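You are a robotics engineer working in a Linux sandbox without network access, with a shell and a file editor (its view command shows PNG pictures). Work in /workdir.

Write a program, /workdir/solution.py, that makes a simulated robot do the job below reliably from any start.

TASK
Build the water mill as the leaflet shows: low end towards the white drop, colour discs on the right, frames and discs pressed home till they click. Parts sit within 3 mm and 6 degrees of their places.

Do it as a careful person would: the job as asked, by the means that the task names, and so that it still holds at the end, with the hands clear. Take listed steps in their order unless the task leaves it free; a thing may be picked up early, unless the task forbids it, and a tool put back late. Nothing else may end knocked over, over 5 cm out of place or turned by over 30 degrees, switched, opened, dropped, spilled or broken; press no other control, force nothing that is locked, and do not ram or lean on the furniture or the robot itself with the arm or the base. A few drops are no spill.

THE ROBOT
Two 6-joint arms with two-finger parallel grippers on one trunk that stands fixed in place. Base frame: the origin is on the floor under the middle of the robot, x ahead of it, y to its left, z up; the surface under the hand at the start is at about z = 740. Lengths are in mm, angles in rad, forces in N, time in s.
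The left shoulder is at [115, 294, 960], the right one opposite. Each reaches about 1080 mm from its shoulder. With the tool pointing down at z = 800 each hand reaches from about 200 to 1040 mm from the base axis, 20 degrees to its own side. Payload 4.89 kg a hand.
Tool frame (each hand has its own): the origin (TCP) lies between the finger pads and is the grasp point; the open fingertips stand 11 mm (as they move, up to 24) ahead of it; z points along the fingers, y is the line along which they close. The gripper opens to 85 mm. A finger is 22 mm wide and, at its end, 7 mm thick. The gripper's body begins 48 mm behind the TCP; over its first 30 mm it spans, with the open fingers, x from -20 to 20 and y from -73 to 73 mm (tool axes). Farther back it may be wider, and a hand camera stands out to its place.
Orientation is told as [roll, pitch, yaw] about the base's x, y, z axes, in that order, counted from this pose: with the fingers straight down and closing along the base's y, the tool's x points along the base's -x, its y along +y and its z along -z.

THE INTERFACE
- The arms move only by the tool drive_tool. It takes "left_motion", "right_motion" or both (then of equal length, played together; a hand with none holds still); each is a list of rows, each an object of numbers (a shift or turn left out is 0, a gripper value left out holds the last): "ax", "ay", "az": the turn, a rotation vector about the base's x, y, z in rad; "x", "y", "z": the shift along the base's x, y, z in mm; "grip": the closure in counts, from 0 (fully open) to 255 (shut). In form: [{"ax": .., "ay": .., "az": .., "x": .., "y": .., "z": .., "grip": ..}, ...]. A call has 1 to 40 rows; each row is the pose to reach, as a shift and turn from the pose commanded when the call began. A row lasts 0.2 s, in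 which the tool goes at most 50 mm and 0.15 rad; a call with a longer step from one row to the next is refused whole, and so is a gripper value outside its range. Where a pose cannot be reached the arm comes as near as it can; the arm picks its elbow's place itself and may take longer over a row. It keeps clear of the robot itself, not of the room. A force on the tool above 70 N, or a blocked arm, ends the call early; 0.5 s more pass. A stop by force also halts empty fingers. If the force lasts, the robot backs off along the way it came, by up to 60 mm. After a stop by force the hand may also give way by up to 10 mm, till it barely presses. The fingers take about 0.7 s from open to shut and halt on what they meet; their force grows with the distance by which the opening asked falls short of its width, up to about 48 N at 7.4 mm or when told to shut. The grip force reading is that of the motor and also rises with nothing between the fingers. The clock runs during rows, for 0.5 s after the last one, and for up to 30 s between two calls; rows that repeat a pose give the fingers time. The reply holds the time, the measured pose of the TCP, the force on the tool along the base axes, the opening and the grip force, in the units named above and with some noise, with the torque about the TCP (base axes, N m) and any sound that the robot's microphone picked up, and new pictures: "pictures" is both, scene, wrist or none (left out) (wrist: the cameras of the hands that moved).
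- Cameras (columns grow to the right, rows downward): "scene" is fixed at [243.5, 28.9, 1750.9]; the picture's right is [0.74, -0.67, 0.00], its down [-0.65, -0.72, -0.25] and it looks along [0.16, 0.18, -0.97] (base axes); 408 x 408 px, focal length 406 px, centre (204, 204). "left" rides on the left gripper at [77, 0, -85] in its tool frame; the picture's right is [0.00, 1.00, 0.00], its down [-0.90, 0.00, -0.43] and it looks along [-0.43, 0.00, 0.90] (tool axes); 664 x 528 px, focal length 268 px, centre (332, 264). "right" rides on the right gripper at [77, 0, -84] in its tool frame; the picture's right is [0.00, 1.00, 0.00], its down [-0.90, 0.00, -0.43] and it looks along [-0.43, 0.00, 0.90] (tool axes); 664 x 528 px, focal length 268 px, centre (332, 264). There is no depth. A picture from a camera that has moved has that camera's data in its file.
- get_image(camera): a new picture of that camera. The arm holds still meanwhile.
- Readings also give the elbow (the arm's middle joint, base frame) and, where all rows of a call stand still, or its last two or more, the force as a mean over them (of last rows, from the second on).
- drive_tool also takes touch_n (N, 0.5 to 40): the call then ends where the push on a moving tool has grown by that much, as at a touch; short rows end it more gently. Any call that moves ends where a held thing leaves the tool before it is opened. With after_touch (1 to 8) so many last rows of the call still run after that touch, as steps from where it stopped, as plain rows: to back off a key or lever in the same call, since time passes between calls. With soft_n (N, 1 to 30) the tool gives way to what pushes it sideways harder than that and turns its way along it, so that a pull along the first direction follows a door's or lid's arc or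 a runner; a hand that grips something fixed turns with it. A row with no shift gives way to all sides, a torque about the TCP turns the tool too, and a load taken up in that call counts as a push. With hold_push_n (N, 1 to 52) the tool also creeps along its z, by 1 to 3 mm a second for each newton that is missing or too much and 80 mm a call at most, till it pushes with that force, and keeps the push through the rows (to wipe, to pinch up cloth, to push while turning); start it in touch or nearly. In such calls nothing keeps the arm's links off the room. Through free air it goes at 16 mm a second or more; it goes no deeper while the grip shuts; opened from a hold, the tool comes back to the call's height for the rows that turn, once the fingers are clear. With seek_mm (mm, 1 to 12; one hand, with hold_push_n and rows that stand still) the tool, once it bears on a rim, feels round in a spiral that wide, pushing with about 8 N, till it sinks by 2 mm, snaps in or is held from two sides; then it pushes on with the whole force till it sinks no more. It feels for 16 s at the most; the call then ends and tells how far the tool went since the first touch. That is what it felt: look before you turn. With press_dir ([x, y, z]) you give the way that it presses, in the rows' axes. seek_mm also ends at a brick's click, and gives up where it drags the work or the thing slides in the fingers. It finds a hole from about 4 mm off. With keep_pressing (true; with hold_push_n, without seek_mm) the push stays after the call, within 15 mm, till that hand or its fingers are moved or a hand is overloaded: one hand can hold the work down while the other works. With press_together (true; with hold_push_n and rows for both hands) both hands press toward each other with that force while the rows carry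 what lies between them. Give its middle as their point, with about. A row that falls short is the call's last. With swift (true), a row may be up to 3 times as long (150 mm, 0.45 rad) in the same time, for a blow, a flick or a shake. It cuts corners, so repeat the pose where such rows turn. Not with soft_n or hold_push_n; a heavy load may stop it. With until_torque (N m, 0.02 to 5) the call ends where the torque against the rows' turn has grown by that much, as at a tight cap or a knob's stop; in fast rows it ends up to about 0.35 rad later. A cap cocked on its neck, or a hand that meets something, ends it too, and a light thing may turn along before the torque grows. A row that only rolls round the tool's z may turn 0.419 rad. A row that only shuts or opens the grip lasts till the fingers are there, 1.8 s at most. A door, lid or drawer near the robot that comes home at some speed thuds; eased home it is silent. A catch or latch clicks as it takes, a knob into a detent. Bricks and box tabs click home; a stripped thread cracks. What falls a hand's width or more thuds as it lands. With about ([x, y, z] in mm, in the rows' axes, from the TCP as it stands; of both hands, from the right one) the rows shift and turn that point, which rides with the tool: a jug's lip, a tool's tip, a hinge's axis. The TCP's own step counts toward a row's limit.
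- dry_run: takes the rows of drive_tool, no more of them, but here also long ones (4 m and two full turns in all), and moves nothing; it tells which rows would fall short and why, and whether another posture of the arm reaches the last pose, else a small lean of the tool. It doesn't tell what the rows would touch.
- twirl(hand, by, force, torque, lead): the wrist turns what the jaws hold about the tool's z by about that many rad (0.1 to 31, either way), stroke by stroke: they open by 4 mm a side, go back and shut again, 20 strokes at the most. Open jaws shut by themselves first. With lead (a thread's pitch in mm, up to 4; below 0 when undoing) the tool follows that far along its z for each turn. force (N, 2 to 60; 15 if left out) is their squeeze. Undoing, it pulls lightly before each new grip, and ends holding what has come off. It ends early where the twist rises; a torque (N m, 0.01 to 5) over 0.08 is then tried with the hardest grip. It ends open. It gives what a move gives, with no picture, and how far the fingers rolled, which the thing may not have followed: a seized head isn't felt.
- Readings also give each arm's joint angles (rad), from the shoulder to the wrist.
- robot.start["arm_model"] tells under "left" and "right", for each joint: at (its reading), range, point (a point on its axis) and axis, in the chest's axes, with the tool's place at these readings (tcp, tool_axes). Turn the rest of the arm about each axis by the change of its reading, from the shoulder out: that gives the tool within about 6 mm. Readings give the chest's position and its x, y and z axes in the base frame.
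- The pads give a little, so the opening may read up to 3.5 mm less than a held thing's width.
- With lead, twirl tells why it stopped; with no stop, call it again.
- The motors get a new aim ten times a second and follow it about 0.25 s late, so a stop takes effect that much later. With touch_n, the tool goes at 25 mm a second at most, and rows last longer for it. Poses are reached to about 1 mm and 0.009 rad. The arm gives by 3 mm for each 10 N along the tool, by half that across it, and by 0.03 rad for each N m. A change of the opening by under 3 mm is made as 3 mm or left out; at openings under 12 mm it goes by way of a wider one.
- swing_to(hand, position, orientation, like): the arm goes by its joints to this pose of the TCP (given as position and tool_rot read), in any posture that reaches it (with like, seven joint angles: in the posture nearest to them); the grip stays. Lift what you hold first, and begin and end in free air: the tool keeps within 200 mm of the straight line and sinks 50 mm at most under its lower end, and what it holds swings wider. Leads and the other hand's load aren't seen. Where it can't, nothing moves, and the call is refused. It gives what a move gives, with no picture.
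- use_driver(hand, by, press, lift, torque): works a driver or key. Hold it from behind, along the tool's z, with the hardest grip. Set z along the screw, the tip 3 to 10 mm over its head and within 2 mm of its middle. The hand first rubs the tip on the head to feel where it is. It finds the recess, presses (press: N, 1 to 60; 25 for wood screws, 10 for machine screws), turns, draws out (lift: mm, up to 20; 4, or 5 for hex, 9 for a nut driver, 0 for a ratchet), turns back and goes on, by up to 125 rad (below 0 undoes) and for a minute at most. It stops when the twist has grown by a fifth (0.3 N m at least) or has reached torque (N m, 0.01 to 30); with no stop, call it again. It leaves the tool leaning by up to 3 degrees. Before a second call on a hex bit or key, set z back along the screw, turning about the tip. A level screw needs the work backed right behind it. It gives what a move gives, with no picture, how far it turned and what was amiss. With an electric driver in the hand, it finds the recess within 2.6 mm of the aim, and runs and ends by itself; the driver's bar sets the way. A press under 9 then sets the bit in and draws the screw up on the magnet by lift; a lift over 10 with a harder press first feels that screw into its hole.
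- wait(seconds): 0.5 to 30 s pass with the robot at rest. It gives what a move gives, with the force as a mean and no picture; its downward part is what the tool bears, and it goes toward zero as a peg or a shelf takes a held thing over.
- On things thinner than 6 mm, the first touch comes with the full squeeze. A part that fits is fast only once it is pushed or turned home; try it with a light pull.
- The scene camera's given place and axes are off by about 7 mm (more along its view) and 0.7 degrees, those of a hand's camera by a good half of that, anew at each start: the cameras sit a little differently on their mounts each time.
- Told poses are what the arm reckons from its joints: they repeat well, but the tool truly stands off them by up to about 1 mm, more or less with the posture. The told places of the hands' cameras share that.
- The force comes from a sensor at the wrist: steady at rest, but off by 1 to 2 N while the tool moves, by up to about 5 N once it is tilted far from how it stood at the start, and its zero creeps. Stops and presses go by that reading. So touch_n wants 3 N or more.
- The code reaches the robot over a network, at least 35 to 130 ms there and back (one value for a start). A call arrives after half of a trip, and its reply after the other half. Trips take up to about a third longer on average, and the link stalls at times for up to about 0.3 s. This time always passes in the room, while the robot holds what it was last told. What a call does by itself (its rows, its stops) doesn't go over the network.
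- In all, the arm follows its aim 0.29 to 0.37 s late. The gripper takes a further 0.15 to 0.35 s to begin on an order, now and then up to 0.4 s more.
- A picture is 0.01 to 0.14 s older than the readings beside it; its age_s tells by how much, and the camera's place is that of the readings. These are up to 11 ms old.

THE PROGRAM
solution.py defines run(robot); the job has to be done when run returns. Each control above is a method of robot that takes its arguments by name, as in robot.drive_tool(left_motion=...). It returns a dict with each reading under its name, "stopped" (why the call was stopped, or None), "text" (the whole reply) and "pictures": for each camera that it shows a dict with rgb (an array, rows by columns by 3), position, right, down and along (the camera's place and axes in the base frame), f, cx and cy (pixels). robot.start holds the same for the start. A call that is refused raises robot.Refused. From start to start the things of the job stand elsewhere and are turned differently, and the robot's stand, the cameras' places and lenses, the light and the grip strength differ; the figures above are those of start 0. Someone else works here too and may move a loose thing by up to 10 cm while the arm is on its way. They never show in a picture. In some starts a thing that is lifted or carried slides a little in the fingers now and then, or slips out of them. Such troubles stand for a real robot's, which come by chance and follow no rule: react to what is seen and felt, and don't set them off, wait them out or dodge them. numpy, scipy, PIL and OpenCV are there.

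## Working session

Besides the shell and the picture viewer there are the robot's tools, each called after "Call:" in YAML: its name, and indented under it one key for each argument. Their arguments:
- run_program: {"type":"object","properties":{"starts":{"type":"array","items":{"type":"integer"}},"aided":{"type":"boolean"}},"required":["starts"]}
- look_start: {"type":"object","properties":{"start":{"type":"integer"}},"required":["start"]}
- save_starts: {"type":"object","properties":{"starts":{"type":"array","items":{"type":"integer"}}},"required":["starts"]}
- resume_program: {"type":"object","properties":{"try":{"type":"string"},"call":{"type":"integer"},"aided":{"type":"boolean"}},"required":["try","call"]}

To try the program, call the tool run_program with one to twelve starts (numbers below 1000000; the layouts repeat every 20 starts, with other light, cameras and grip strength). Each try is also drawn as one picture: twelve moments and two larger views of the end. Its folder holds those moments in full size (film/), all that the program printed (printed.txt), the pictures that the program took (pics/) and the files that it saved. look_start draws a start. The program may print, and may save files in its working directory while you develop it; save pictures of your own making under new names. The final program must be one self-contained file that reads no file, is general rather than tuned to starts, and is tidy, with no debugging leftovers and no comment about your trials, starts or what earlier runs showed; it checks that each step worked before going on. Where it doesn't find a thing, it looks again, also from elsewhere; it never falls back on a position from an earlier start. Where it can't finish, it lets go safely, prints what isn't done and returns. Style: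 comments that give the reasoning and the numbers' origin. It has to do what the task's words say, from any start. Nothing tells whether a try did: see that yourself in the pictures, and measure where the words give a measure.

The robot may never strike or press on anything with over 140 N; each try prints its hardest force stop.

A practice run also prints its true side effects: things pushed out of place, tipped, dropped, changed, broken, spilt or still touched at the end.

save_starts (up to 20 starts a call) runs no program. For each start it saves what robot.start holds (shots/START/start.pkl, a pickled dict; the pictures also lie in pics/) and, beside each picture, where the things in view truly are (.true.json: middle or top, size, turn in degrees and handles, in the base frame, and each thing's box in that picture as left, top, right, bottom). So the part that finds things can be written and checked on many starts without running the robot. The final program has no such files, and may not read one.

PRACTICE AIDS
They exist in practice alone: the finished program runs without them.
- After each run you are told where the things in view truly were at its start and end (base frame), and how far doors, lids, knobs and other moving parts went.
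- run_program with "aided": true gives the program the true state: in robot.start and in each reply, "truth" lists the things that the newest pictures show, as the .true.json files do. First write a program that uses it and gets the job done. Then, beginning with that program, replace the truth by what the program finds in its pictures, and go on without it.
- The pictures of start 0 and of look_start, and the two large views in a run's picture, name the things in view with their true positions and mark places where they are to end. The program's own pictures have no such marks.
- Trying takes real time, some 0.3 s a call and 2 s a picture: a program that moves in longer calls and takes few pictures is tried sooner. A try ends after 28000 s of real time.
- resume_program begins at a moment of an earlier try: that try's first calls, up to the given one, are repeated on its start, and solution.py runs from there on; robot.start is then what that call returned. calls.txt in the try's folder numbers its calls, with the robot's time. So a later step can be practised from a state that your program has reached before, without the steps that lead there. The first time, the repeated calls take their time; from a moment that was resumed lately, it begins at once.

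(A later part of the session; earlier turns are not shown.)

```bash
cd /workdir && cat src/60_job.py
```

```text
# ------------------------------------------------------------------- the job

def way_out(T):
    """The way on which open fingers at a pose pass what is between them: steeply up if they point down."""
    return unit(UP - T[2, 1] * T[:3, 1]) if T[2, 2] < -0.45 else -T[:3, 2]


class Job(Bench):
    """The left hand places all parts; the right one helps to press the discs on, and to change grips."""

    SETBACKS = 12       # after so many the job is given up
    HANDS_APART = 6.0   # at a hand-over; the two arms' told places differ by up to 2 mm
    MEETING_PLACES = ((0, -130, 220), (0, -130, 320), (-70, -200, 280), (70, -200, 280))    # from the basin

    def __init__(self, robot):
        super().__init__(robot)
        self.places, self.misses = leaflet(), []

    # ---- choosing grips

    def free_goals(self, place):
        return [goal for goal in place.goals if not any(
            t.shape is place.shape and norm(t.place - apply(self.basin.T, goal[:3, 3])) < 20 for t in self.mill)]

    def plan(self, hand, place, thing):
        """For each grip, the goals at which the hand is clear with it, the best first.

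        The best is where the tool is most upright and, of the two slots, the one
        further from the rack: so no frame has to be carried over the other.
        """
        obstacles, free, plans = self.obstacles(hand, [thing]), self.free_goals(place), {}
        shifts = [shift(), shift(*place.exit), shift(*place.way * (place.entry + 20))]
        for grip in place.grips:
            def rank(goal):
                return round((goal @ grip.T)[2, 2], 3), (self.basin.T @ goal)[1, 3]

            goals = [goal for goal in sorted(free, key=rank)[:5] if all(
                obstacles.distance(hand.balls(self.basin.T @ S @ goal @ grip.T, grip.parting, laden=False)) > 3
                for S in shifts)]
            if goals:
                plans[grip] = goals
        return plans

    def usable(self, hand, thing, grips, T=None):
        """The grips that have room at a thing (if it lay at T), each with an opening and a way out."""
        T = thing.T if T is None else T
        around, itself = self.obstacles(hand, [thing]), Obstacles(Thing(thing.shape, T).blocks())
        choices = [(grip, grip.opening) for grip in grips]
        if hand is self.left:   # it sees where it grasps, so in a tight place 2.5 mm at each finger will do
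            choices += [(grip, grip.width + 5) for grip in grips if grip.opening > grip.width + 6]
        for grip, opening in choices:
            tool = T @ grip.T
            # What lies on something is taken from above, and squeezed from its sides.
            if thing is not self.other(hand).load and (tool[2, 2] > -0.45 or abs(tool[2, 1]) > 0.72):
                continue
            snug = np.clip(itself.distance(gripper_balls(tool, opening)), -2, 2) - 0.7
            # A hand that does not see comes along its tool, so that it keeps off the part until the last.
            for way in (way_out(tool), -tool[:3, 2]) if hand is self.left else (-tool[:3, 2],):
                poses = [shift(*way * rise) @ tool for rise in (0, 6, 12, 18, 25, 35, 45)]
                if not around.let_pass([hand.balls(at, opening, laden=False) for at in poses[::2]], 1.5):
                    break
                if all(itself.distance(gripper_balls(at, opening)) > snug for at in poses):
                    yield grip, opening, way
                    break

    def meetings(self, giver, grips):
        """Poses of a held part, each with a grip for the other hand that has room; the handiest first."""
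        taker, thing, held = self.other(giver), giver.load, inv(giver.hold)
        fingers = gripper_balls(held, giver.opening + 14)
        grips = [grip for grip in grips if room_between(grip.balls, fingers) > self.HANDS_APART]
        # It is handiest if each tool points from its own shoulder down towards the part.
        turns = Rotation.random(1500, random_state=0).as_matrix()
        tools = np.array([held[:3, 2]] + [grip.T[:3, 2] for grip in grips]) @ turns.transpose(0, 2, 1)
        ease = tools[:, 1:] @ (0.3, 0.6 * taker.side, -0.74) + tools[:, :1] @ (0.3, 0.6 * giver.side, -0.74)
        ease -= np.linspace(0, 0.4, len(grips))     # the grips are listed by how well they hold
        around = Obstacles(self.obstacles(giver).blocks)
        for k, (x, y, z) in itertools.product(np.argsort(-ease, axis=None)[:400], self.MEETING_PLACES):
            grip = grips[k % len(grips)]
            T = pose(self.basin.place + (x, y, z), turns[k // len(grips)]) @ shift(*-thing.shape.middle)
            tool = T @ grip.T
            arm, drawn_back = (giver.balls(T @ held @ shift(z=-back), laden=False) for back in (0, 45))
            ways = (taker.balls(tool @ shift(z=-back), grip.opening) for back in (0, 20, 45))
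            if min(map(around.distance, (arm, drawn_back, skin_balls(thing.shape, T)))) > 25 and all(
                    around.distance(balls) > self.MARGIN and room_between(balls, arm) > self.HANDS_APART
                    for balls in ways):
                yield T, grip

    # ---- taking and putting down

    def take(self, hand, thing, grips):
        """Grasps a thing with the first grip that has room, looking again just before.

        Returns that grip, or None if none of them can be reached.
        """
        def above(rise):
            return shift(*way * rise) @ thing.T @ grip.T

        def doubts(grip):   # how often a like grip has missed; at a part as laid out, that is mostly chance
            return sum(name == thing.shape.name and norm((T - grip.T)[:3, 2]) < 0.45 and gap(T, grip.T)[0] < 15
                       for name, T in self.misses) // (3 if thing.level else 1)

        for _ in range(5):
            for grip, opening, way in self.usable(hand, thing, sorted(grips, key=doubts)):
                if self.travel(hand, above(45), opening):
                    break
            else:
                return None
            if hand is self.left:   # the right camera's mount is not known so well
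                self.refind(self.look(hand), thing)
            distance, angle = gap(hand.aim, above(45))
            if distance > 8 or angle > 0.1:
                continue
            self.slide(hand, above(35))
            if not self.feel(hand, above(0), 8) and gap(hand.T, above(0))[0] < 3:
                self.grip(hand, 0)
                if abs(hand.opening - grip.width) < 3:
                    hand.width, hand.parting, hand.taken_at = hand.opening, grip.parting, thing.T
                    hand.carry(thing)
                    return grip
                self.grip(hand, opening)
            self.misses.append((thing.shape.name, grip.T))
            self.slide(hand, above(45))
        raise Trouble(f"the {thing.shape.name} could not be grasped")

    def lift(self, hand):
        """Lifts the load out of its stand. A fallen part may sag as it is lifted, so it is looked at."""
        self.slide(hand, shift(z=25) @ hand.aim, 8)
        if not hand.load.level:
            self.measure(hand, with_mill=False)
            self.work_free(hand)
        hand.load.level = False

    def let_go(self, hand, way):
        hand.carry(None)
        self.grip(hand, hand.parting)
        self.slide(hand, shift(*way) @ hand.aim, 12)

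    def lodgings(self, hand, thing, hold, ways):
        """Free poses on the trays and in the basin at which the hand can set a thing down."""
        spots = [apply(tray.T, (x, y, 0))[:2].tolist() + [TRAY_FLOOR] for tray in self.trays.values()
                 for x in range(-105, 106, 35) for y in range(-80, 81, 40)]
        spots += [apply(self.basin.T, (x, 0, BASIN_FLOOR)) for x in (-40, 0, 40) if len(self.mill) < 3]
        spots += [apply(t.T, (0, 0, 16)) for t in self.things if t.shape is RACK]   # between its slots
        spots = sorted(np.array(spots), key=lambda spot: norm(spot - thing.middle))
        obstacles, shape = self.obstacles(hand, [thing]), thing.shape
        for rest, towards in itertools.product(ways, range(0, 360, 30)):
            centred = spun("z", towards + heading(self.basin.T)) @ rest @ shift(*-shape.middle)
            centred[2, 3] -= apply(centred, shape.corners)[:, 2].min()
            tool = centred @ inv(hold)
            if tool[2, 2] > 0.3 or abs(tool[2, 1]) > 0.7:
                continue
            # Raised by 8 mm, the thing has to be 6 mm from all around it.
            free = (T for T in (shift(*spot) @ centred for spot in spots)
                    if obstacles.distance(skin_balls(shape, shift(z=8) @ T)) > 6
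                    and obstacles.distance(hand.balls(T @ inv(hold), hand.parting, laden=False)) > 1)
            yield from itertools.islice(free, 4)

    def set_down(self, hand, poses):
        """Puts the load down at the first of some poses that can be reached; tells if it did."""
        for T in itertools.islice(poses, 8):
            tool = T @ inv(hand.hold)
            if self.travel(hand, shift(z=25) @ tool):
                self.feel(hand, shift(z=-5) @ tool, 4, 1.5)
                self.let_go(hand, 45 * way_out(tool))
                return True
        return False

    def pass_on(self, giver, grips):
        """Hands the load to the other hand, which takes it by one of some grips; gives that grip."""
        taker, thing = self.other(giver), giver.load
        for T, grip in itertools.islice(self.meetings(giver, grips), 12):
            if not self.travel(giver, T @ inv(giver.hold)):
                continue
            self.measure(giver, with_mill=False)
            if self.take(taker, thing, [grip]):
                self.let_go(giver, -45 * giver.T[:3, 2])
                self.park(giver)
                return grip
            self.park(taker)
        raise Trouble(f"the hands cannot meet at the {thing.shape.name}")

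    def nudge(self, thing, grips):
        """Pushes a fallen part, the shut fingertips at its edge, to where most of some grips have room."""
        hand, shape, back = self.left, thing.shape, inv(thing.T)
        around, pushes = self.obstacles(hand, [thing]), []
        for length, towards in itertools.product((45, 90), range(0, 360, 30)):
            way, across, _ = spun("z", towards)[:3, :3].T
            # It may slide down from what it lies on, but not up anything.
            if not around.let_pass([skin_balls(shape, shift(*way * gone + 6 * UP) @ thing.T)
                                    for gone in (20, length)], 1):
                continue
            room = len(list(self.usable(hand, thing, grips, shift(*length * way) @ thing.T)))
            # The further off its middle, the more it turns instead. Leaning fingers need a longer run-up.
            for aside, run_up in itertools.product((0, 15, -15, 30, -30, 45, -45), (0, 14)):
                eye = thing.middle + aside * across + 2 * UP - 200 * way
                depth = shape.depth(apply(back, eye), back[None, :3, :3] @ way)[0][0]
                if room and depth < np.inf:
                    pushes.append((room / (20 + abs(aside)), eye + (depth - run_up) * way, way, length))
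        turns = [leaning(lean, towards, spin) for lean in (0, 25, 45, 60) for towards in range(0, 360, 30)
                 for spin in (90, -90, 180)]
        for _, point, way, length in sorted(pushes, key=lambda push: -push[0]):
            ends = [shift(*point + gone * way) for gone in (-25, length)]
            T = self.poke(hand, point, way, (axes for axes in turns if around.let_pass(
                [hand.balls(end @ axes @ shift(z=-tip_ahead(0)), 0) for end in ends], 2)))
            if T is not None:
                self.feel(hand, shift(*length * way) @ T, 6)
                self.slide(hand, shift(*25 * UP - 15 * way) @ hand.aim)
                self.forget(thing)
                raise Trouble(f"the {shape.name} had to be pushed out of its corner")

    def pick_up(self, thing, place, plans, last):
        """Gets a part into the left hand by a planned grip, if need be by way of the right hand.

        The `last` part of its kind is nudged if there is no room at it.
        """
        def apart(grip, others):
            return any(room_between(grip.balls, other.balls) > self.HANDS_APART for other in others)

        hand = self.left
        grip = self.take(hand, thing, plans)
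        if grip:
            self.lift(hand)
            return grip
        # The right hand grasps blind, so its fingers have to open wide.
        spare = spare_grips(thing.shape)
        helps = [grip for grip in spare if grip.opening > grip.width + 15 and apart(grip, plans)]
        lifts = [grip for grip in place.grips + spare if apart(grip, helps)]
        if self.take(hand, thing, lifts):
            self.lift(hand)
            self.pass_on(hand, helps)
            return self.pass_on(self.right, plans)
        if last:
            self.nudge(thing, [*plans, *lifts])
        return None

    # ---- building

    def insert(self, hand, place, goals):
        """Brings the load to a goal, lined up by sight; where it catches, a little aside."""
        way, entry = place.way, place.entry
        u, v = np.eye(3)[np.abs(way) < 0.5]

        def tool(offset):
            return self.basin.T @ shift(*offset) @ goal @ inv(hand.hold)

        for _ in range(4):
            for goal in goals:
                if self.travel(hand, tool(way * (entry + 20))):
                    break
            else:
                raise Trouble(f"there is no way to the {place.name}'s place")
            self.measure(hand)
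            if gap(hand.aim, tool(way * (entry + 20)))[0] < 12:
                break
        # Downwards the touch tells the end. Sideways the mill slides before a touch
        # is felt, so the part first goes 5 mm in, and the picture tells if it caught.
        stages = (-3,) if way @ UP else (entry - 5, 0.5)
        try:
            # The parts find their way in from about 1 mm off.
            for a, b in ((0, 0), (0, 0), (0, 1), (0, -1), (1, 0), (-1, 0), (0, 2), (0, -2)):
                aside = 1.3 * (a * u + b * v)
                self.slide(hand, tool(aside + way * (entry + 5)))
                self.measure(hand)
                self.slide(hand, tool(aside + way * (entry + 2)))
                for height in stages:
                    self.feel(hand, tool(aside + way * height), 5, 1.2)
                    self.measure(hand)
                    if (apply(inv(self.basin.T), hand.load.place) - goal[:3, 3]) @ way > max(height, 0) + 3:
                        break
                else:
                    return goal
            raise Trouble(f"the {place.name} does not go into its place")
        except Trouble:
            self.slide(hand, shift(*self.basin.T[:3, :3] @ way * (entry + 20)) @ hand.aim, 12)
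            raise

    def press(self, place, pushes):
        """Presses harder step by step until it clicks, and eases off.

        `pushes` gives each hand's pose at the touch and the direction to press in.
        """
        def go(force):
            goals = {hand: shift(*give(T, force * way)) @ T for hand, (T, way) in pushes.items()}
            self.drive({hand: [blend(hand.aim, T, min(k / 5, 1)) for k in range(1, 8)] for hand, T in goals.items()})

        place.presses += 1
        try:
            for force in (12, 22, 32, 42, 51, 59):      # push fits take up to 45 N; about 0.9 of these arrive
                if not self.clicks:
                    go(force)
            go(0)
            self.drive({hand: [shift(*-back * way) @ T for back in (7, 15, 15)] for hand, (T, way) in pushes.items()})
        finally:
            place.thing.fast = self.clicks > 0

    def poke(self, hand, point, way, turns):
        """Brings the shut fingertips 15 mm before a point, turned in one of some ways.

        Gives their pose at the touch, where their foremost edge is on the point; None if there is no way.
        """
        obstacles = self.obstacles(hand)
        for axes in turns:
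            edges = apply(axes, [(x, 0, tip_ahead(0)) for x in (-11, 11)])
            T = shift(*point - edges[edges @ way > (edges @ way).max() - 1].mean(0)) @ axes
            before = shift(*-15 * way) @ T
            if obstacles.distance(hand.balls(before, 0)) > 6 and self.travel(hand, before, 0):
                return T
        return None

    def press_frame(self, place):
        """Presses on the front horn, over the slot's middle; held, it would slide and wedge a finger."""
        hand, towards = self.left, 90 + (heading(self.basin.T) + 90) % 180 - 90
        T = self.poke(hand, apply(place.thing.T, (0, 0, FRAME_TOP)), -UP,
                      [leaning(lean, towards, spin) for lean in (0, 20, -20, 40) for spin in (180, 0)])
        if T is None:
            raise Trouble(f"there is no way to press the {place.name}")
        if not self.feel(hand, shift(z=-3) @ T, 5, 1.5):
            self.slide(hand, shift(z=15) @ T)
            raise Trouble(f"the {place.name} is not felt")
        self.press(place, {hand: (hand.aim, -UP)})
        # The hand that brings the next frame hides the basin, so this is the time to measure it.
        self.grip(hand, FULL_OPENING)
        if not self.fit_mill([self.look(hand)]):
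            raise Trouble("the mill is not where it was")

    def press_disc(self, place):
        """The mill is light, so one hand presses the disc and the other the axle's far end."""
        x, _, z = place.goals[0][:3, 3]
        along = self.basin.T[:3, 1]
        # A disc that droops on the axle's end jams; every second push is high, to right it.
        high = 8 * (place.presses % 2)
        ends = [((x, LONG_END + DISC_BORE - DISC_THICK - 1, z + high), along), ((x, SHORT_END, z), -along)]
        pushes = {}
        for hand, (point, way) in zip((self.left, self.right), sorted(ends, key=lambda end: end[1][1])):
            towards = np.degrees(np.arctan2(way[1], way[0]))
            turns = [pose(axes=turn(np.radians(roll) * hand.side * way)) @ leaning(lean, towards, spin)
                     for roll in (0, -12, -25, 25) for lean in (40, 32, 50, 25, 20, 16) for spin in (0, 180)]
            pushes[hand] = self.poke(hand, apply(self.basin.T, point), way, turns), way
            if pushes[hand][0] is None:
                raise Trouble(f"there is no way to press the {place.name}")
        self.drive({hand: [blend(hand.aim, T, min(k / 5, 1)) for k in range(1, 7)] for hand, (T, _) in pushes.items()})
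        self.press(place, pushes)
        self.park(self.right)

    def fit_in(self, place, thing, goal):
        place.thing, thing.T = thing, self.basin.T @ goal
        self.mill.append(thing)

    def fetch(self, place):
        """Takes a part for a place and sets it in."""
        hand = self.left
        # A fallen part goes first, as it may lie on others. Else the nearest leaves the hand most room.
        parts = sorted(self.loose(place.shape), key=lambda t: (t.level, norm(t.middle[:2])))
        for thing in parts:
            plans = self.plan(hand, place, thing)
            grip = self.pick_up(thing, place, plans, thing is parts[-1])
            if grip:
                break
        else:
            raise Trouble(f"the {place.name} " + ("lies out of reach" if parts else "is not to be seen"))
        self.fit_in(place, thing, self.insert(hand, place, plans[grip]))
        self.let_go(hand, self.basin.T[:3, :3] @ place.exit)
        if not self.check_seat([self.look(hand)], thing):
            raise Trouble(f"the {place.name} does not sit right")

    def is_done(self, place):
        return place.thing in self.mill and (place.thing.fast or not place.clicks or place.presses >= 3)

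    def fell_in(self, place):
        """Tells if a part that slipped out right over its place has fallen into it."""
        goals = self.free_goals(place)
        if place.shape in self.missing():   # in there, too little of it may show for a hunt
            thing = Thing(place.shape, self.basin.T @ goals[0], level=False)
            views, body = self.look_round(thing.middle, 260), floating(thing, LYING)
            if views:
                fit(views, [body], self.things)
            if body.count > 30 and body.support > 0.7:
                self.things.append(thing)
        most, degrees = ENTERED.get(place.shape, SEATED)
        between_goals = 0 if place.shape.axis is None else 7.5      # a round part has one every 15 degrees
        for thing, goal in itertools.product(self.loose(place.shape), goals):
            distance, angle = gap(thing.T, self.basin.T @ goal)
            if distance < most and np.degrees(angle) < np.hypot(degrees, between_goals):
                self.fit_in(place, thing, goal)
                return True
        return False

    def build(self, place):
        """Takes a place one step further."""
        if place.thing not in self.mill:
            place.presses = self.clicks = 0
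            if not self.fell_in(place):
                self.fetch(place)
        else:
            (self.press_frame if place.shape is FRAME else self.press_disc)(place)
            if not place.thing.fast:
                raise Trouble(f"the {place.name} did not click")

    def clear_hands(self):
        """Sets down what is held, and draws the right hand back."""
        for hand in (hand for hand in (self.left, self.right) if hand.load):
            load = hand.load
            self.park(self.other(hand))
            if not self.set_down(hand, self.lodgings(hand, load, hand.hold, rests(load.shape))):
                self.feel(hand, shift(z=TABLE - 5 - apply(load.T, load.shape.corners)[:, 2].min()) @ hand.aim, 4)
                self.let_go(hand, 45 * way_out(hand.T))
            self.forget(load)
        self.park(self.right)

    def assemble(self):
        """Works through the leaflet; after each setback, and at the end, it looks everything over."""
        setbacks, surveyed, sure = 0, False, True
        while True:
            try:
                if not surveyed:
                    self.survey()
                    surveyed = True
                if not sure:
                    self.clear_hands()
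                    self.review()
                    sure = True
                place = next((place for place in self.places if not self.is_done(place)), None)
                if place:
                    self.build(place)
                elif self.inspect():
                    return
            except Trouble as trouble:
                print(f"Setback: {trouble}.")
                setbacks, sure = setbacks + 1, False
                if setbacks >= self.SETBACKS:
                    return

    def inspect(self):
        """Looks at the finished mill from three sides."""
        views = self.look_round(apply(self.basin.T, (0, 0, 170)), 330)
        for place in self.places:
            if views and not self.check_seat(views, place.thing):
                raise Trouble(f"the {place.name} does not sit right")
        return True

    def finish(self):
        """Leaves the hands empty and clear, and tells what is not done."""
        try:
            self.clear_hands()
            self.park(self.left)
        except Trouble as trouble:
            print(f"Not clear: {trouble}.")
        undone = [f"the {place.name} is not " + ("pressed home" if place.thing in self.mill else "in its place")
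                  for place in self.places if place.thing not in self.mill or place.clicks and not place.thing.fast]
        print("Not done: " + "; ".join(undone) + "." if undone else "The mill is built.")


def run(robot):
    job = Job(robot)
    try:
        job.assemble()
    finally:
        job.finish()
```

```bash
cd /workdir && cat src/30_vision.py
```

```text
# -------------------------------------------------------------------- vision

def colour_cast(pictures):
    """A camera's cast, from the near-grey pixels (walls and table, a warm grey)."""
    pixels = np.vstack([p["rgb"].reshape(-1, 3) for p in pictures]).astype(np.float32)
    high, low = pixels.max(1), pixels.min(1)
    grey = pixels[(high > 70) & (high < 245) & (low > 0.68 * high)]
    if len(grey) < 500:
        return np.ones(3)
    return np.median(grey / grey.mean(1, keepdims=True), axis=0) / [1.07, 1.01, 0.92]


def grown(mask, pixels):
    size = 2 * int(pixels) + 1
    return cv2.dilate(mask, cv2.getStructuringElement(cv2.MORPH_ELLIPSE, (size, size)))


def closed(mask, pixels):
    return -grown(-grown(mask, pixels), pixels)


class View:
    """A picture, the pose T of its camera and a mask for each colour."""

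    def __init__(self, picture, cast, mount=np.eye(4)):
        axes = np.array([picture["right"], picture["down"], picture["along"]]).T
        self.told = pose(picture["position"], Rotation.from_matrix(axes).as_matrix())
        self.mount, self.T = mount, self.told @ mount
        self.focal = picture["f"]
        self.centre = np.array([picture["cx"], picture["cy"]]) - 0.5
        self.image = picture["rgb"].astype(np.float32)
        self.size = np.array(self.image.shape[1::-1])
        self.hiders, self.pads = [], None
        smooth = (cv2.GaussianBlur(self.image, (0, 0), 0.6) / cast).astype(np.float32)
        hue, sat, val = cv2.split(cv2.cvtColor(smooth, cv2.COLOR_RGB2HSV))
        hue, light = (hue + 30) % 360 - 30, np.percentile(val, 75)
        # The limits lie in the gaps between the parts' hues and saturations.
        masks = {"red": (hue < 13) & (sat > 0.42),
                 "orange": (hue > 9) & (hue < 29) & (sat > 0.5 + 0.03 * np.maximum(hue - 22, 0)),
                 "yellow": (hue > 37) & (hue < 62) & (sat > 0.42),
                 "green": (hue > 68) & (hue < 200) & (sat > 0.2),       # teal where it mirrors the basin
                 "blue": (hue > 205) & (hue < 255) & (sat > 0.22),
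                 "dark": (val < 0.48 * light) & (sat < 0.33),
                 "white": (val > 0.42 * light) & (sat < 0.29),     # also in shade; so is the table
                 "bright": (val > 0.8 * light) & (sat < 0.145)}    # white that faces up; the table is not
        masks["wood"] = (hue > 21) & (hue <= 37) & (sat > 0.31) & (val > 50) & ~masks["orange"]
        masks["pie"] = masks["blue"] | masks["yellow"]
        masks["hiding"] = np.any([masks[c] for c in ("dark", "red", "orange", "yellow", "green")], axis=0)
        masks["hole"] = val < 0.7 * cv2.morphologyEx(val, cv2.MORPH_CLOSE, np.ones((15, 15), np.uint8))
        self.masks = {name: mask.astype(np.float32) for name, mask in masks.items()}

    def project(self, points):
        seen = apply(inv(self.T), points)
        return self.centre + self.focal * seen[..., :2] / np.maximum(seen[..., 2:], 1e-3)

    def rays(self, pixels):
        flat = (pixels - self.centre) / self.focal
        return np.insert(flat, 2, 1.0, axis=-1) @ self.T[:3, :3].T

    def slopes(self, points, normals):
        """How the pixels of some points move along their normals as the points move (base axes)."""
        seen = apply(inv(self.T), points)
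        depth = np.maximum(seen[..., 2:], 20)
        away = -(normals * seen[..., :2]).sum(-1, keepdims=True) / depth
        return self.focal / depth * np.concatenate([normals, away], axis=-1) @ self.T[:3, :3].T

    def shows(self, pixels, margin=0):
        return ((pixels > margin) & (pixels < self.size - 1 - margin)).all(-1)

    def read(self, image, points, beyond):
        """An image's values at some points; `beyond` for those out of view."""
        pixels = self.project(points)
        index = np.clip(pixels + 0.5, 0, self.size - 1).astype(int)
        return np.where(self.shows(pixels), image[index[..., 1], index[..., 0]], beyond)

    def share(self, colour, points):
        return self.read(self.masks[colour], points, 0.0).mean()

    def covered(self, pixels, colour):
        """Which pixels show the gripper, or a part of another colour, in front of whatever is there."""
        u, v = np.clip(pixels + 0.5, 0, self.size - 1).astype(int).T
        return self.masks["hiding"][v, u] > self.masks[colour][v, u]

    def scale_at(self, point):
        """Pixels for each mm at a point."""
        return self.focal / max(apply(inv(self.T), point)[2], 50.0)

    def evidence(self, shape, point, slack=0.0):
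        """An image that is 1 within `slack` mm of where a shape near the point may show, else -1.

        Other parts may hide it, so they count for little; the grippers hide whatever is there.
        """
        masks, scale = self.masks, self.scale_at(point)
        own = masks[shape.colour]
        if shape is DISC:
            # Only the discs have blue and yellow side by side.
            own = grown(own, 2 * scale + 1) * grown(masks["blue"], 22 * scale) * grown(masks["yellow"], 22 * scale)
        elif shape is STRAINER:
            # The strainer is nearly as pale as the table, but has small dark holes.
            grey = self.image.mean(2)
            filled = closed(grey, 5 * scale)
            spots = ((grey < 0.8 * filled) & (filled > 70)).astype(np.uint8)
            _, labels, stats, _ = cv2.connectedComponentsWithStats(spots)
            small = (stats[:, 2:4].max(1) < 9 * scale + 2) & (stats[:, 4] > 3 * scale ** 2)
            holes = small[labels].astype(np.float32)
            own = np.maximum(own, grown(holes, 1.5 * scale)) * grown(holes, 16 * scale)
        hidden = 0.8 * masks["hiding"] + 0.5 * grown(-grown(-masks["dark"], 4), 4)
        return np.where(grown(own, slack * scale) > 0, 1.0, hidden - 1).astype(np.float32)

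    def outline(self, things, tints):
        """A mask of where the pieces of some colours of some things are in the picture."""
        mask = np.zeros(self.image.shape[:2], np.float32)
        for thing in things:
            for corners, tint in zip(thing.shape.pieces, thing.shape.tints):
                if tint in tints and apply(inv(self.T) @ thing.T, corners)[:, 2].min() > 20:
                    pixels = self.project(apply(thing.T, corners)).round().astype(np.int32)
                    cv2.fillConvexPoly(mask, cv2.convexHull(pixels), 1)
        return mask

    def stray(self, shape, known, point):
        """A mask of a shape's colour where none of the known things accounts for it."""
        scale, mask = self.scale_at(point), np.zeros(self.image.shape[:2], np.float32)
        for tint in shape.patch_tints:
            own, alike = self.masks[tint], (tint,)
            if tint in ("yellow", "pie"):
                own, alike = self.masks["yellow"], ("yellow", "pie")
            elif tint == "white":   # in shade, it can be told only from a coloured ground
                ground = -grown(-self.outline(known, ("wood", "blue", "orange")), 3 * scale + 1)
                own, alike = np.maximum(self.masks["bright"], own * ground), ("white", "pie")
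            mask = np.maximum(mask, own - grown(self.outline(known, alike), 3 * scale + 1))
        mask = grown(-grown(-mask, 1), 1)
        # A disc's blue sectors and a strainer's holes are filled in.
        return closed(mask, 8 * scale) if "white" in shape.patch_tints else mask


def visible_edges(view, thing, others):
    """The edge points of a thing that a view shows.

    Returns the points (in the thing's axes), their outward normals in the
    picture, their colours, which of them are silhouettes, and which of those
    stand against another colour.
    """
    shape, T = thing.shape, thing.T
    eye = apply(inv(T), view.T[:3, 3])
    sight = unit(eye - shape.points)
    a, b = (shape.n1 * sight).sum(1), (shape.n2 * sight).sum(1)
    silhouette = a * b < 0
    crease = (a > 0.12) & (b > 0.12) & ((shape.n1 * shape.n2).sum(1) < 0.82)
    i = np.flatnonzero((silhouette | crease) & (np.abs((shape.tangents * sight).sum(1)) < 0.97))
    outward, bisector = unit(np.cross(shape.tangents[i], sight[i])), unit(shape.n1[i] + shape.n2[i])
    outward *= np.sign((outward * bisector).sum(1, keepdims=True))
    points = shape.points[i] + shape.rounding[i] * np.where(silhouette[i, None], outward, bisector)
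    pixels = view.project(apply(T, points))
    along = unit(view.project(apply(T, points + 0.1 * shape.tangents[i])) - pixels)
    normals = np.c_[-along[:, 1], along[:, 0]]
    normals *= np.sign((normals * (view.project(apply(T, points + 0.1 * outward)) - pixels)).sum(1, keepdims=True))
    depth = apply(inv(view.T) @ T, points)[:, 2]
    seen = view.shows(pixels, 4) & (depth > 20)
    seen &= (shape.colours[i] != "hole") | (depth < view.focal)     # further off they blur
    seen &= shape.depth(eye, points - eye, 0.08)[0] > 1 - 1 / norm(points - eye, axis=1)
    points, pixels, normals, depth = points[seen], pixels[seen], normals[seen], depth[seen]
    colours, silhouette = shape.colours[i][seen], silhouette[i][seen]
    seen, border = np.ones(len(points), bool), silhouette.copy()
    for other, side in itertools.product([thing, *others], (-2.5, 2.5)):
        rays = view.rays(pixels + side * normals) @ other.T[:3, :3]
        behind, tint = other.shape.depth(apply(inv(other.T), view.T[:3, 3]), rays)
        if other is not thing:
            seen &= behind > depth - 1
        if side > 0:
            border &= tint != colours
    return points[seen], normals[seen], colours[seen], silhouette[seen], border[seen]


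def find_edges(view, pixels, normals, colours, border, reach):
    """How far along each normal the picture has its edge, and how surely (0 to 1).

    An edge counts only with the thing's colour on its inner side, and one to
    another colour counts more than one of mere shading.
    """
    offsets = np.arange(-reach - 3, reach + 3.1, 0.5)
    line = pixels[:, None] + offsets[None, :, None] * normals[:, None]

    def sample(image, where, how=cv2.INTER_LINEAR):
        return cv2.remap(image, where.astype(np.float32), None, how, borderMode=cv2.BORDER_REPLICATE)

    sideways = np.c_[-normals[:, 1], normals[:, 0]][:, None]
    profile = sum(sample(view.image, line + k * sideways, cv2.INTER_CUBIC) for k in (-1, 0, 1)) / 3
    own = np.zeros(line.shape[:2])
    for colour in set(colours):
        own[colours == colour] = sample(view.masks[colour], line[colours == colour])
    # An edge to something dark is one of the gripper; but a disc's rim, round its face, is as dark in shade.
    dark = sample(view.masks["dark"], line) * ~np.isin(colours, ("dark", "hole", "pie"))[:, None]
    # Each step is taken over 1.5 px, its two sides are read 2.25 px from its middle.
    steps = norm(profile[:, 6:-3] - profile[:, 3:-6], axis=2) / (profile.mean((1, 2))[:, None] + 25)
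    where = offsets[:-9] + 2.25
    inner, outer = np.maximum(own[:, :-9], own[:, 2:-7]), own[:, 9:]
    trust = inner * (1 - np.maximum(dark[:, :-9], dark[:, 9:]))
    merit = np.minimum(steps, 0.5 + 0.2 * steps) * trust * np.exp(-(where / reach) ** 2)
    merit *= 1 + np.where(border[:, None], 1 - outer, 0.5 * (outer - 1))
    rows, last = np.arange(len(pixels)), len(where) - 2
    k = np.clip(merit.argmax(1), 1, last)
    for _ in range(3):
        k = np.clip(k + (steps[rows, k + 1] > steps[rows, k]) - 1 * (steps[rows, k - 1] > steps[rows, k]), 1, last)
    before, peak, after = (steps[rows, k + d] for d in (-1, 0, 1))
    between = np.clip(0.5 * (before - after) / np.minimum(before - 2 * peak + after, -1e-6), -1, 1)
    sure = np.clip((peak - 0.07) / 0.25, 0, 1) * trust[rows, k] * (peak >= np.maximum(before, after))
    if reach > 4:   # far off, only a change of colour can be told from its neighbours
        sure *= border * (1 - outer[rows, k])
    return where[k] + 0.5 * between, sure


class Body:
    """Things that move as one, by how much they may (sigma, in the anchor's axes).

    After a fit, `count` is the number of their silhouette's points in view, and
    `support` the share of these that the pictures bear out.
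    """

    def __init__(self, things, anchor, sigma):
        self.things, self.anchor, self.sigma = things, anchor.copy(), np.array(sigma, float)
        self.held_at = [inv(anchor) @ thing.T for thing in things]
        self.x, self.support, self.count = np.zeros(6), 0.0, 0
        axis = things[0].shape.axis
        if axis is not None:    # a round thing's turn about its own axis does not show, and must not drift
            self.sigma[3:][np.abs(self.held_at[0][:3, axis]) > 0.9] = 1e-4

    def move(self, x):
        self.x = x
        for thing, T in zip(self.things, self.held_at):
            thing.T = self.anchor @ step(x) @ T


RESTING = (15, 15, 0.5, 0.003, 0.003, 0.2)   # free to slide on what it stands on
IN_HAND = (6, 1, 6, 0.02, 0.15, 0.02)        # free to slide and turn between the pads
LYING = (8, 8, 8, 0.15, 0.15, 0.15)          # anyhow
VIEW_SLACK = np.array([0.4, 0.4, 0.4, 0.001, 0.001, 0.001])     # the arm's error, pose to pose
MOUNT_SLACK = np.array([5, 5, 5, 0.008, 0.008, 0.008])          # the camera on its mount


def resting(things, height):
    """Things that stand level, the first at a known height, and may have slid."""
    level = levelled(things[0].T)
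    level[2, 3] = height
    change = level @ inv(things[0].T)
    for thing in things:
        thing.T = change @ thing.T
    return Body(things, level, RESTING)


def floating(thing, sigma):
    """A thing that may be off in any way about its middle."""
    return Body([thing], pose(thing.middle, thing.T[:3, :3]), sigma)


def fit(views, bodies, others=(), reaches=(6, 4, 3, 2, 2), calibrate=False):
    """Moves the bodies until their edges lie on those of the pictures.

    Gauss-Newton, with the search for edges narrowing to the given reaches in
    pixels. With `calibrate` the camera's mount is fitted too, and returned.
    """
    things = [thing for body in bodies for thing in body.things]
    scene = things + [other for other in others if other not in things]
    slack = [body.sigma for body in bodies] + [VIEW_SLACK] * len(views)
    sigma = np.concatenate(slack + [MOUNT_SLACK if calibrate else np.full(6, 1e-6)])
    x = np.concatenate([body.x for body in bodies] + [np.zeros(6 * len(views) + 6)])
    sightings = [(v, b, thing) for v in range(len(views)) for b, body in enumerate(bodies) for thing in body.things]
    if calibrate:   # the hand's own pads stand at a known place, close to the camera
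        sightings += [(v, None, view.pads) for v, view in enumerate(views)]
    edges = {}
    for round_, reach in enumerate(reaches):
        normal, gradient = np.diag(sigma ** -2.0), -x / sigma ** 2
        tally = np.zeros((len(bodies), 2))
        for v, b, thing in sightings:
            view = views[v]
            if round_ % 2 == 0:
                hiders = [] if b is None else [t for t in scene if t is not thing] + view.hiders
                edges[v, thing] = visible_edges(view, thing, hiders)
            points, normals, colours, silhouette, border = edges[v, thing]
            if len(points) < 5:
                continue
            world = apply(thing.T, points)
            seen = apply(inv(view.T), world)
            wide = reach * (2 if b is None and reach > 4 else 1)
            pixels = view.project(world)
            miss, sure = find_edges(view, pixels, normals, colours, border, wide)
            slope = view.slopes(world, normals) @ view.T[:3, :3]
            jacobian = np.zeros((len(points), len(x)))
            jacobian[:, 6 * (len(bodies) + v):][:, :6] = jacobian[:, -6:] = -np.c_[slope, np.cross(seen, slope)]
            if b is not None:
                body = bodies[b]
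                slope = slope @ view.T[:3, :3].T @ body.anchor[:3, :3]
                lever = apply(inv(body.anchor), world) - body.x[:3]
                jacobian[:, 6 * b:6 * b + 6] = np.c_[slope, np.cross(lever, slope)]
                counted = silhouette & ((colours == "hole") | ~view.covered(pixels - 2 * normals, thing.shape.colour))
                tally[b] += ((sure > 0.2) & (np.abs(miss) < 1.2))[counted].sum(), counted.sum()
            weight = sure / (1 + (miss / (0.3 * wide)) ** 2)
            normal += jacobian.T @ (jacobian * weight[:, None])
            gradient += jacobian.T @ (weight * miss)
        x = x + np.linalg.solve(normal, gradient)
        parts = x.reshape(-1, 6)
        for body, part, (good, total) in zip(bodies, parts, tally):
            body.move(part)
            body.support, body.count = good / max(total, 1), int(total)
        for view, part in zip(views, parts[len(bodies):]):
            view.T = view.told @ view.mount @ step(parts[-1]) @ step(part)
    return views[0].mount @ step(parts[-1])


def best_poses(view, shape, poses, count, apart, least=0.0):
    """Those of many poses in which most of the shape falls on its colour."""
    middle = poses[:, :3, 3].mean(0)
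    blur = max(0.1 * apart * view.scale_at(middle), 0.7)
    image = cv2.GaussianBlur(view.evidence(shape, middle, 0.2 * apart), (0, 0), blur)

    def placed(points):
        return points @ poses[:, :3, :3].transpose(0, 2, 1) + poses[:, None, :3, 3]

    def rate(points):
        # Among poses that lie within the colour, the one that fills most of it wins.
        pixels = view.project(points)
        u, v = (pixels - pixels.mean(1, keepdims=True)).transpose(2, 0, 1)
        area = np.sqrt(np.abs((u * u).mean(1) * (v * v).mean(1) - (u * v).mean(1) ** 2))
        within = view.read(image, points, -0.2).mean(1)
        return np.where(within > least, within * np.sqrt(area), -1)

    # Every fifth point is enough to sort out the hopeless poses, which are nearly all.
    poses = poses[np.argsort(-rate(placed(shape.inside[::5])))[:3000]]
    points = placed(shape.inside)
    scores = rate(points)
    chosen = []
    while len(chosen) < count and scores.max() > 0:
        k = scores.argmax()
        chosen.append(poses[k])
        scores[norm(points - points[k], axis=2).mean(1) < apart] = -1
    return chosen


def poses_around(T, radius, headings, spacing):
    """A grid of poses, shifted along the table and turned about the vertical."""
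    line = np.arange(-int(radius / spacing), radius / spacing + 0.01) * spacing
    offsets = np.array([(x, y, 0) for x in line for y in line if np.hypot(x, y) <= radius + 0.1])
    poses = np.repeat([pose(T[:3, 3], spun("z", h)[:3, :3] @ T[:3, :3]) for h in headings], len(offsets), axis=0)
    poses[:, :3, 3] += np.tile(offsets, (len(headings), 1))
    return poses


def search(view, shape, poses, others=(), count=4, apart=14.0, sigma=RESTING, anchor=None):
    """The things of a shape that a view shows at or near some poses, with their support, best first."""
    found = []
    for T in best_poses(view, shape, poses, count, apart):
        thing = Thing(shape, T)
        body = Body([thing], levelled(T) if anchor is None else anchor, sigma)
        fit([view], [body], others, (10, 8, 6, 4, 3, 2))
        view.T = view.told @ view.mount
        if body.count * body.support >= 15:
            found.append((body.support, thing))
    return sorted(found, key=lambda pair: -pair[0])


def blobs(mask):
    """The connected patches of a mask as (area, middle, mask), the largest first."""
    _, labels, stats, middles = cv2.connectedComponentsWithStats(mask.astype(np.uint8))
    for k in 1 + np.argsort(-stats[1:, 4]):
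        yield stats[k, 4], middles[k], labels == k


class Patch:
    """What a view shows of a part that lies anyhow near a point."""

    COMPASS = unit(circle(1, 20))

    def __init__(self, view, shape, known, near):
        self.view, scale = view, view.scale_at(near)
        stray = view.stray(shape, known, near)
        self.own = np.zeros_like(stray)
        for area, middle, mask in itertools.islice(blobs(stray), 12):
            if norm(middle - view.project(near)) < (shape.radius + 30) * scale and \
                    40 < area / scale ** 2 < 6 * shape.radius ** 2:
                self.own[mask] = 1
        if not self.own.any():
            return
        # The part may also be behind other things, and its white sides show no better than the table.
        hidden = np.maximum(view.masks["hiding"] * (1 - self.own), view.outline(known, ("white", "pie")))
        self.allowed = np.maximum(self.own, closed(np.maximum(self.own, hidden), 2))
        if "white" in shape.patch_tints:
            self.allowed = np.maximum(self.allowed, grown(self.own, 14 * scale) * (1 - view.masks["blue"]))
        outside = cv2.distanceTransform((self.allowed == 0).astype(np.uint8), cv2.DIST_L2, 5)
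        self.distance = cv2.GaussianBlur(outside, (0, 0), 1)
        self.downhill = np.dstack(np.gradient(self.distance)[::-1])
        # How far it reaches in each direction, and whether it may go on unseen there.
        pixels = np.argwhere(self.own)[:, ::-1]
        furthest = pixels[(pixels @ self.COMPASS.T).argmax(0)]
        self.middle, self.reach = pixels.mean(0), (furthest * self.COMPASS).sum(1)
        beyond = grown(-grown(-self.allowed * (1 - self.own), 2), 4)
        self.cut = (beyond[furthest[:, 1], furthest[:, 0]] > 0) | ~view.shows(furthest, 3)

    def pulls(self, points, tolerance):
        """How the patch pulls on sets of points: the points, directions in the picture, pixels, weights.

        Points outside it are pulled in. The outermost ones are pulled to its rim, but
        less so from further inside than `tolerance`, since a second part may share the patch.
        """
        pixels = self.view.project(points)
        index = np.clip(pixels + 0.5, 0, self.view.size - 1).astype(int)
        outside = self.distance[index[..., 1], index[..., 0]] * self.view.shows(pixels)
        reaches = pixels @ self.COMPASS.T
        outermost = np.take_along_axis(points, reaches.argmax(1)[..., None], axis=1)
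        excess = reaches.max(1) - self.reach
        weight = np.where(excess > 0, np.where(self.cut, 0.02, 1.0), 1 / (1 + (excess / tolerance) ** 2))
        return (np.hstack([points, outermost]),
                np.hstack([self.downhill[index[..., 1], index[..., 0]], np.tile(self.COMPASS, (len(points), 1, 1))]),
                np.hstack([outside, excess]), np.hstack([(outside > 0) / (1 + outside / tolerance), weight]))

    def likeness(self, thing):
        """The overlap of the patch and a thing's outline, as a share of both together."""
        outline = self.view.outline([thing], thing.shape.patch_tints)
        excess = (outline * (1 - 0.8 * self.allowed - 0.2 * self.own)).sum()
        overlap = (outline * self.own).sum() / (self.own.sum() + excess + 1)
        if thing.shape is DISC:     # only its colours tell its face from its back
            face = thing.T[:3, 2] @ (self.view.T[:3, 3] - thing.middle) > 0
            pie = self.view.share("pie", apply(thing.T, np.insert(circle(12, 16), 2, DISC_THICK * face, axis=1)))
            overlap *= 1 - 0.6 * abs(pie - face)
        return overlap


def crossing(patches, near):
    """The point where the lines of sight through the middles of some patches meet."""
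    normal, target = 1e-3 * np.eye(3), 1e-3 * near
    for patch in patches:
        ray = unit(patch.view.rays(patch.middle))
        across = np.eye(3) - np.outer(ray, ray)
        normal, target = normal + across, target + across @ patch.view.T[:3, 3]
    return np.linalg.solve(normal, target)


def tumble(patches, shape, near, starts=600):
    """Different poses in which a shape matches its patches, the best first.

    The shape starts turned in many ways, and the patches pull on it (Gauss-Newton).
    """
    axes = Rotation.random(starts, random_state=0).as_matrix()
    middles = np.tile(crossing(patches, near), (starts, 1))
    for tolerance in np.geomspace(40, 2, 30):
        points = (shape.patch_points - shape.middle) @ axes.transpose(0, 2, 1) + middles[:, None]
        normal, gradient, cost = 0.1 * np.diag([1, 1, 1] + [shape.radius ** 2 / 4] * 3), 0, 0
        for patch in patches:
            pulled, directions, miss, weight = patch.pulls(points, tolerance)
            slope = patch.view.slopes(pulled, directions)
            jacobian = np.concatenate([slope, np.cross(pulled - middles[:, None], slope)], axis=2)
            weighted = (jacobian * weight[..., None]).transpose(0, 2, 1)
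            normal, gradient = normal + weighted @ jacobian, gradient + weighted @ miss[..., None]
            cost = cost + np.log1p(weight * miss ** 2).sum(1)
        change = -np.linalg.solve(normal, gradient)[..., 0]
        middles, axes = middles + change[:, :3], turn(change[:, 3:]) @ axes
    distinct, outlines = [], []
    for k in np.argsort(cost):
        T = pose(middles[k] - axes[k] @ shape.middle, axes[k])
        points = apply(T, shape.skin)
        if points[:, 2].min() > TABLE - 10 and len(distinct) < 12 and \
                all(cKDTree(points).query(other)[0].max() > 0.12 * shape.radius for other in outlines):
            distinct.append(T)
            outlines.append(points)
    return distinct
```

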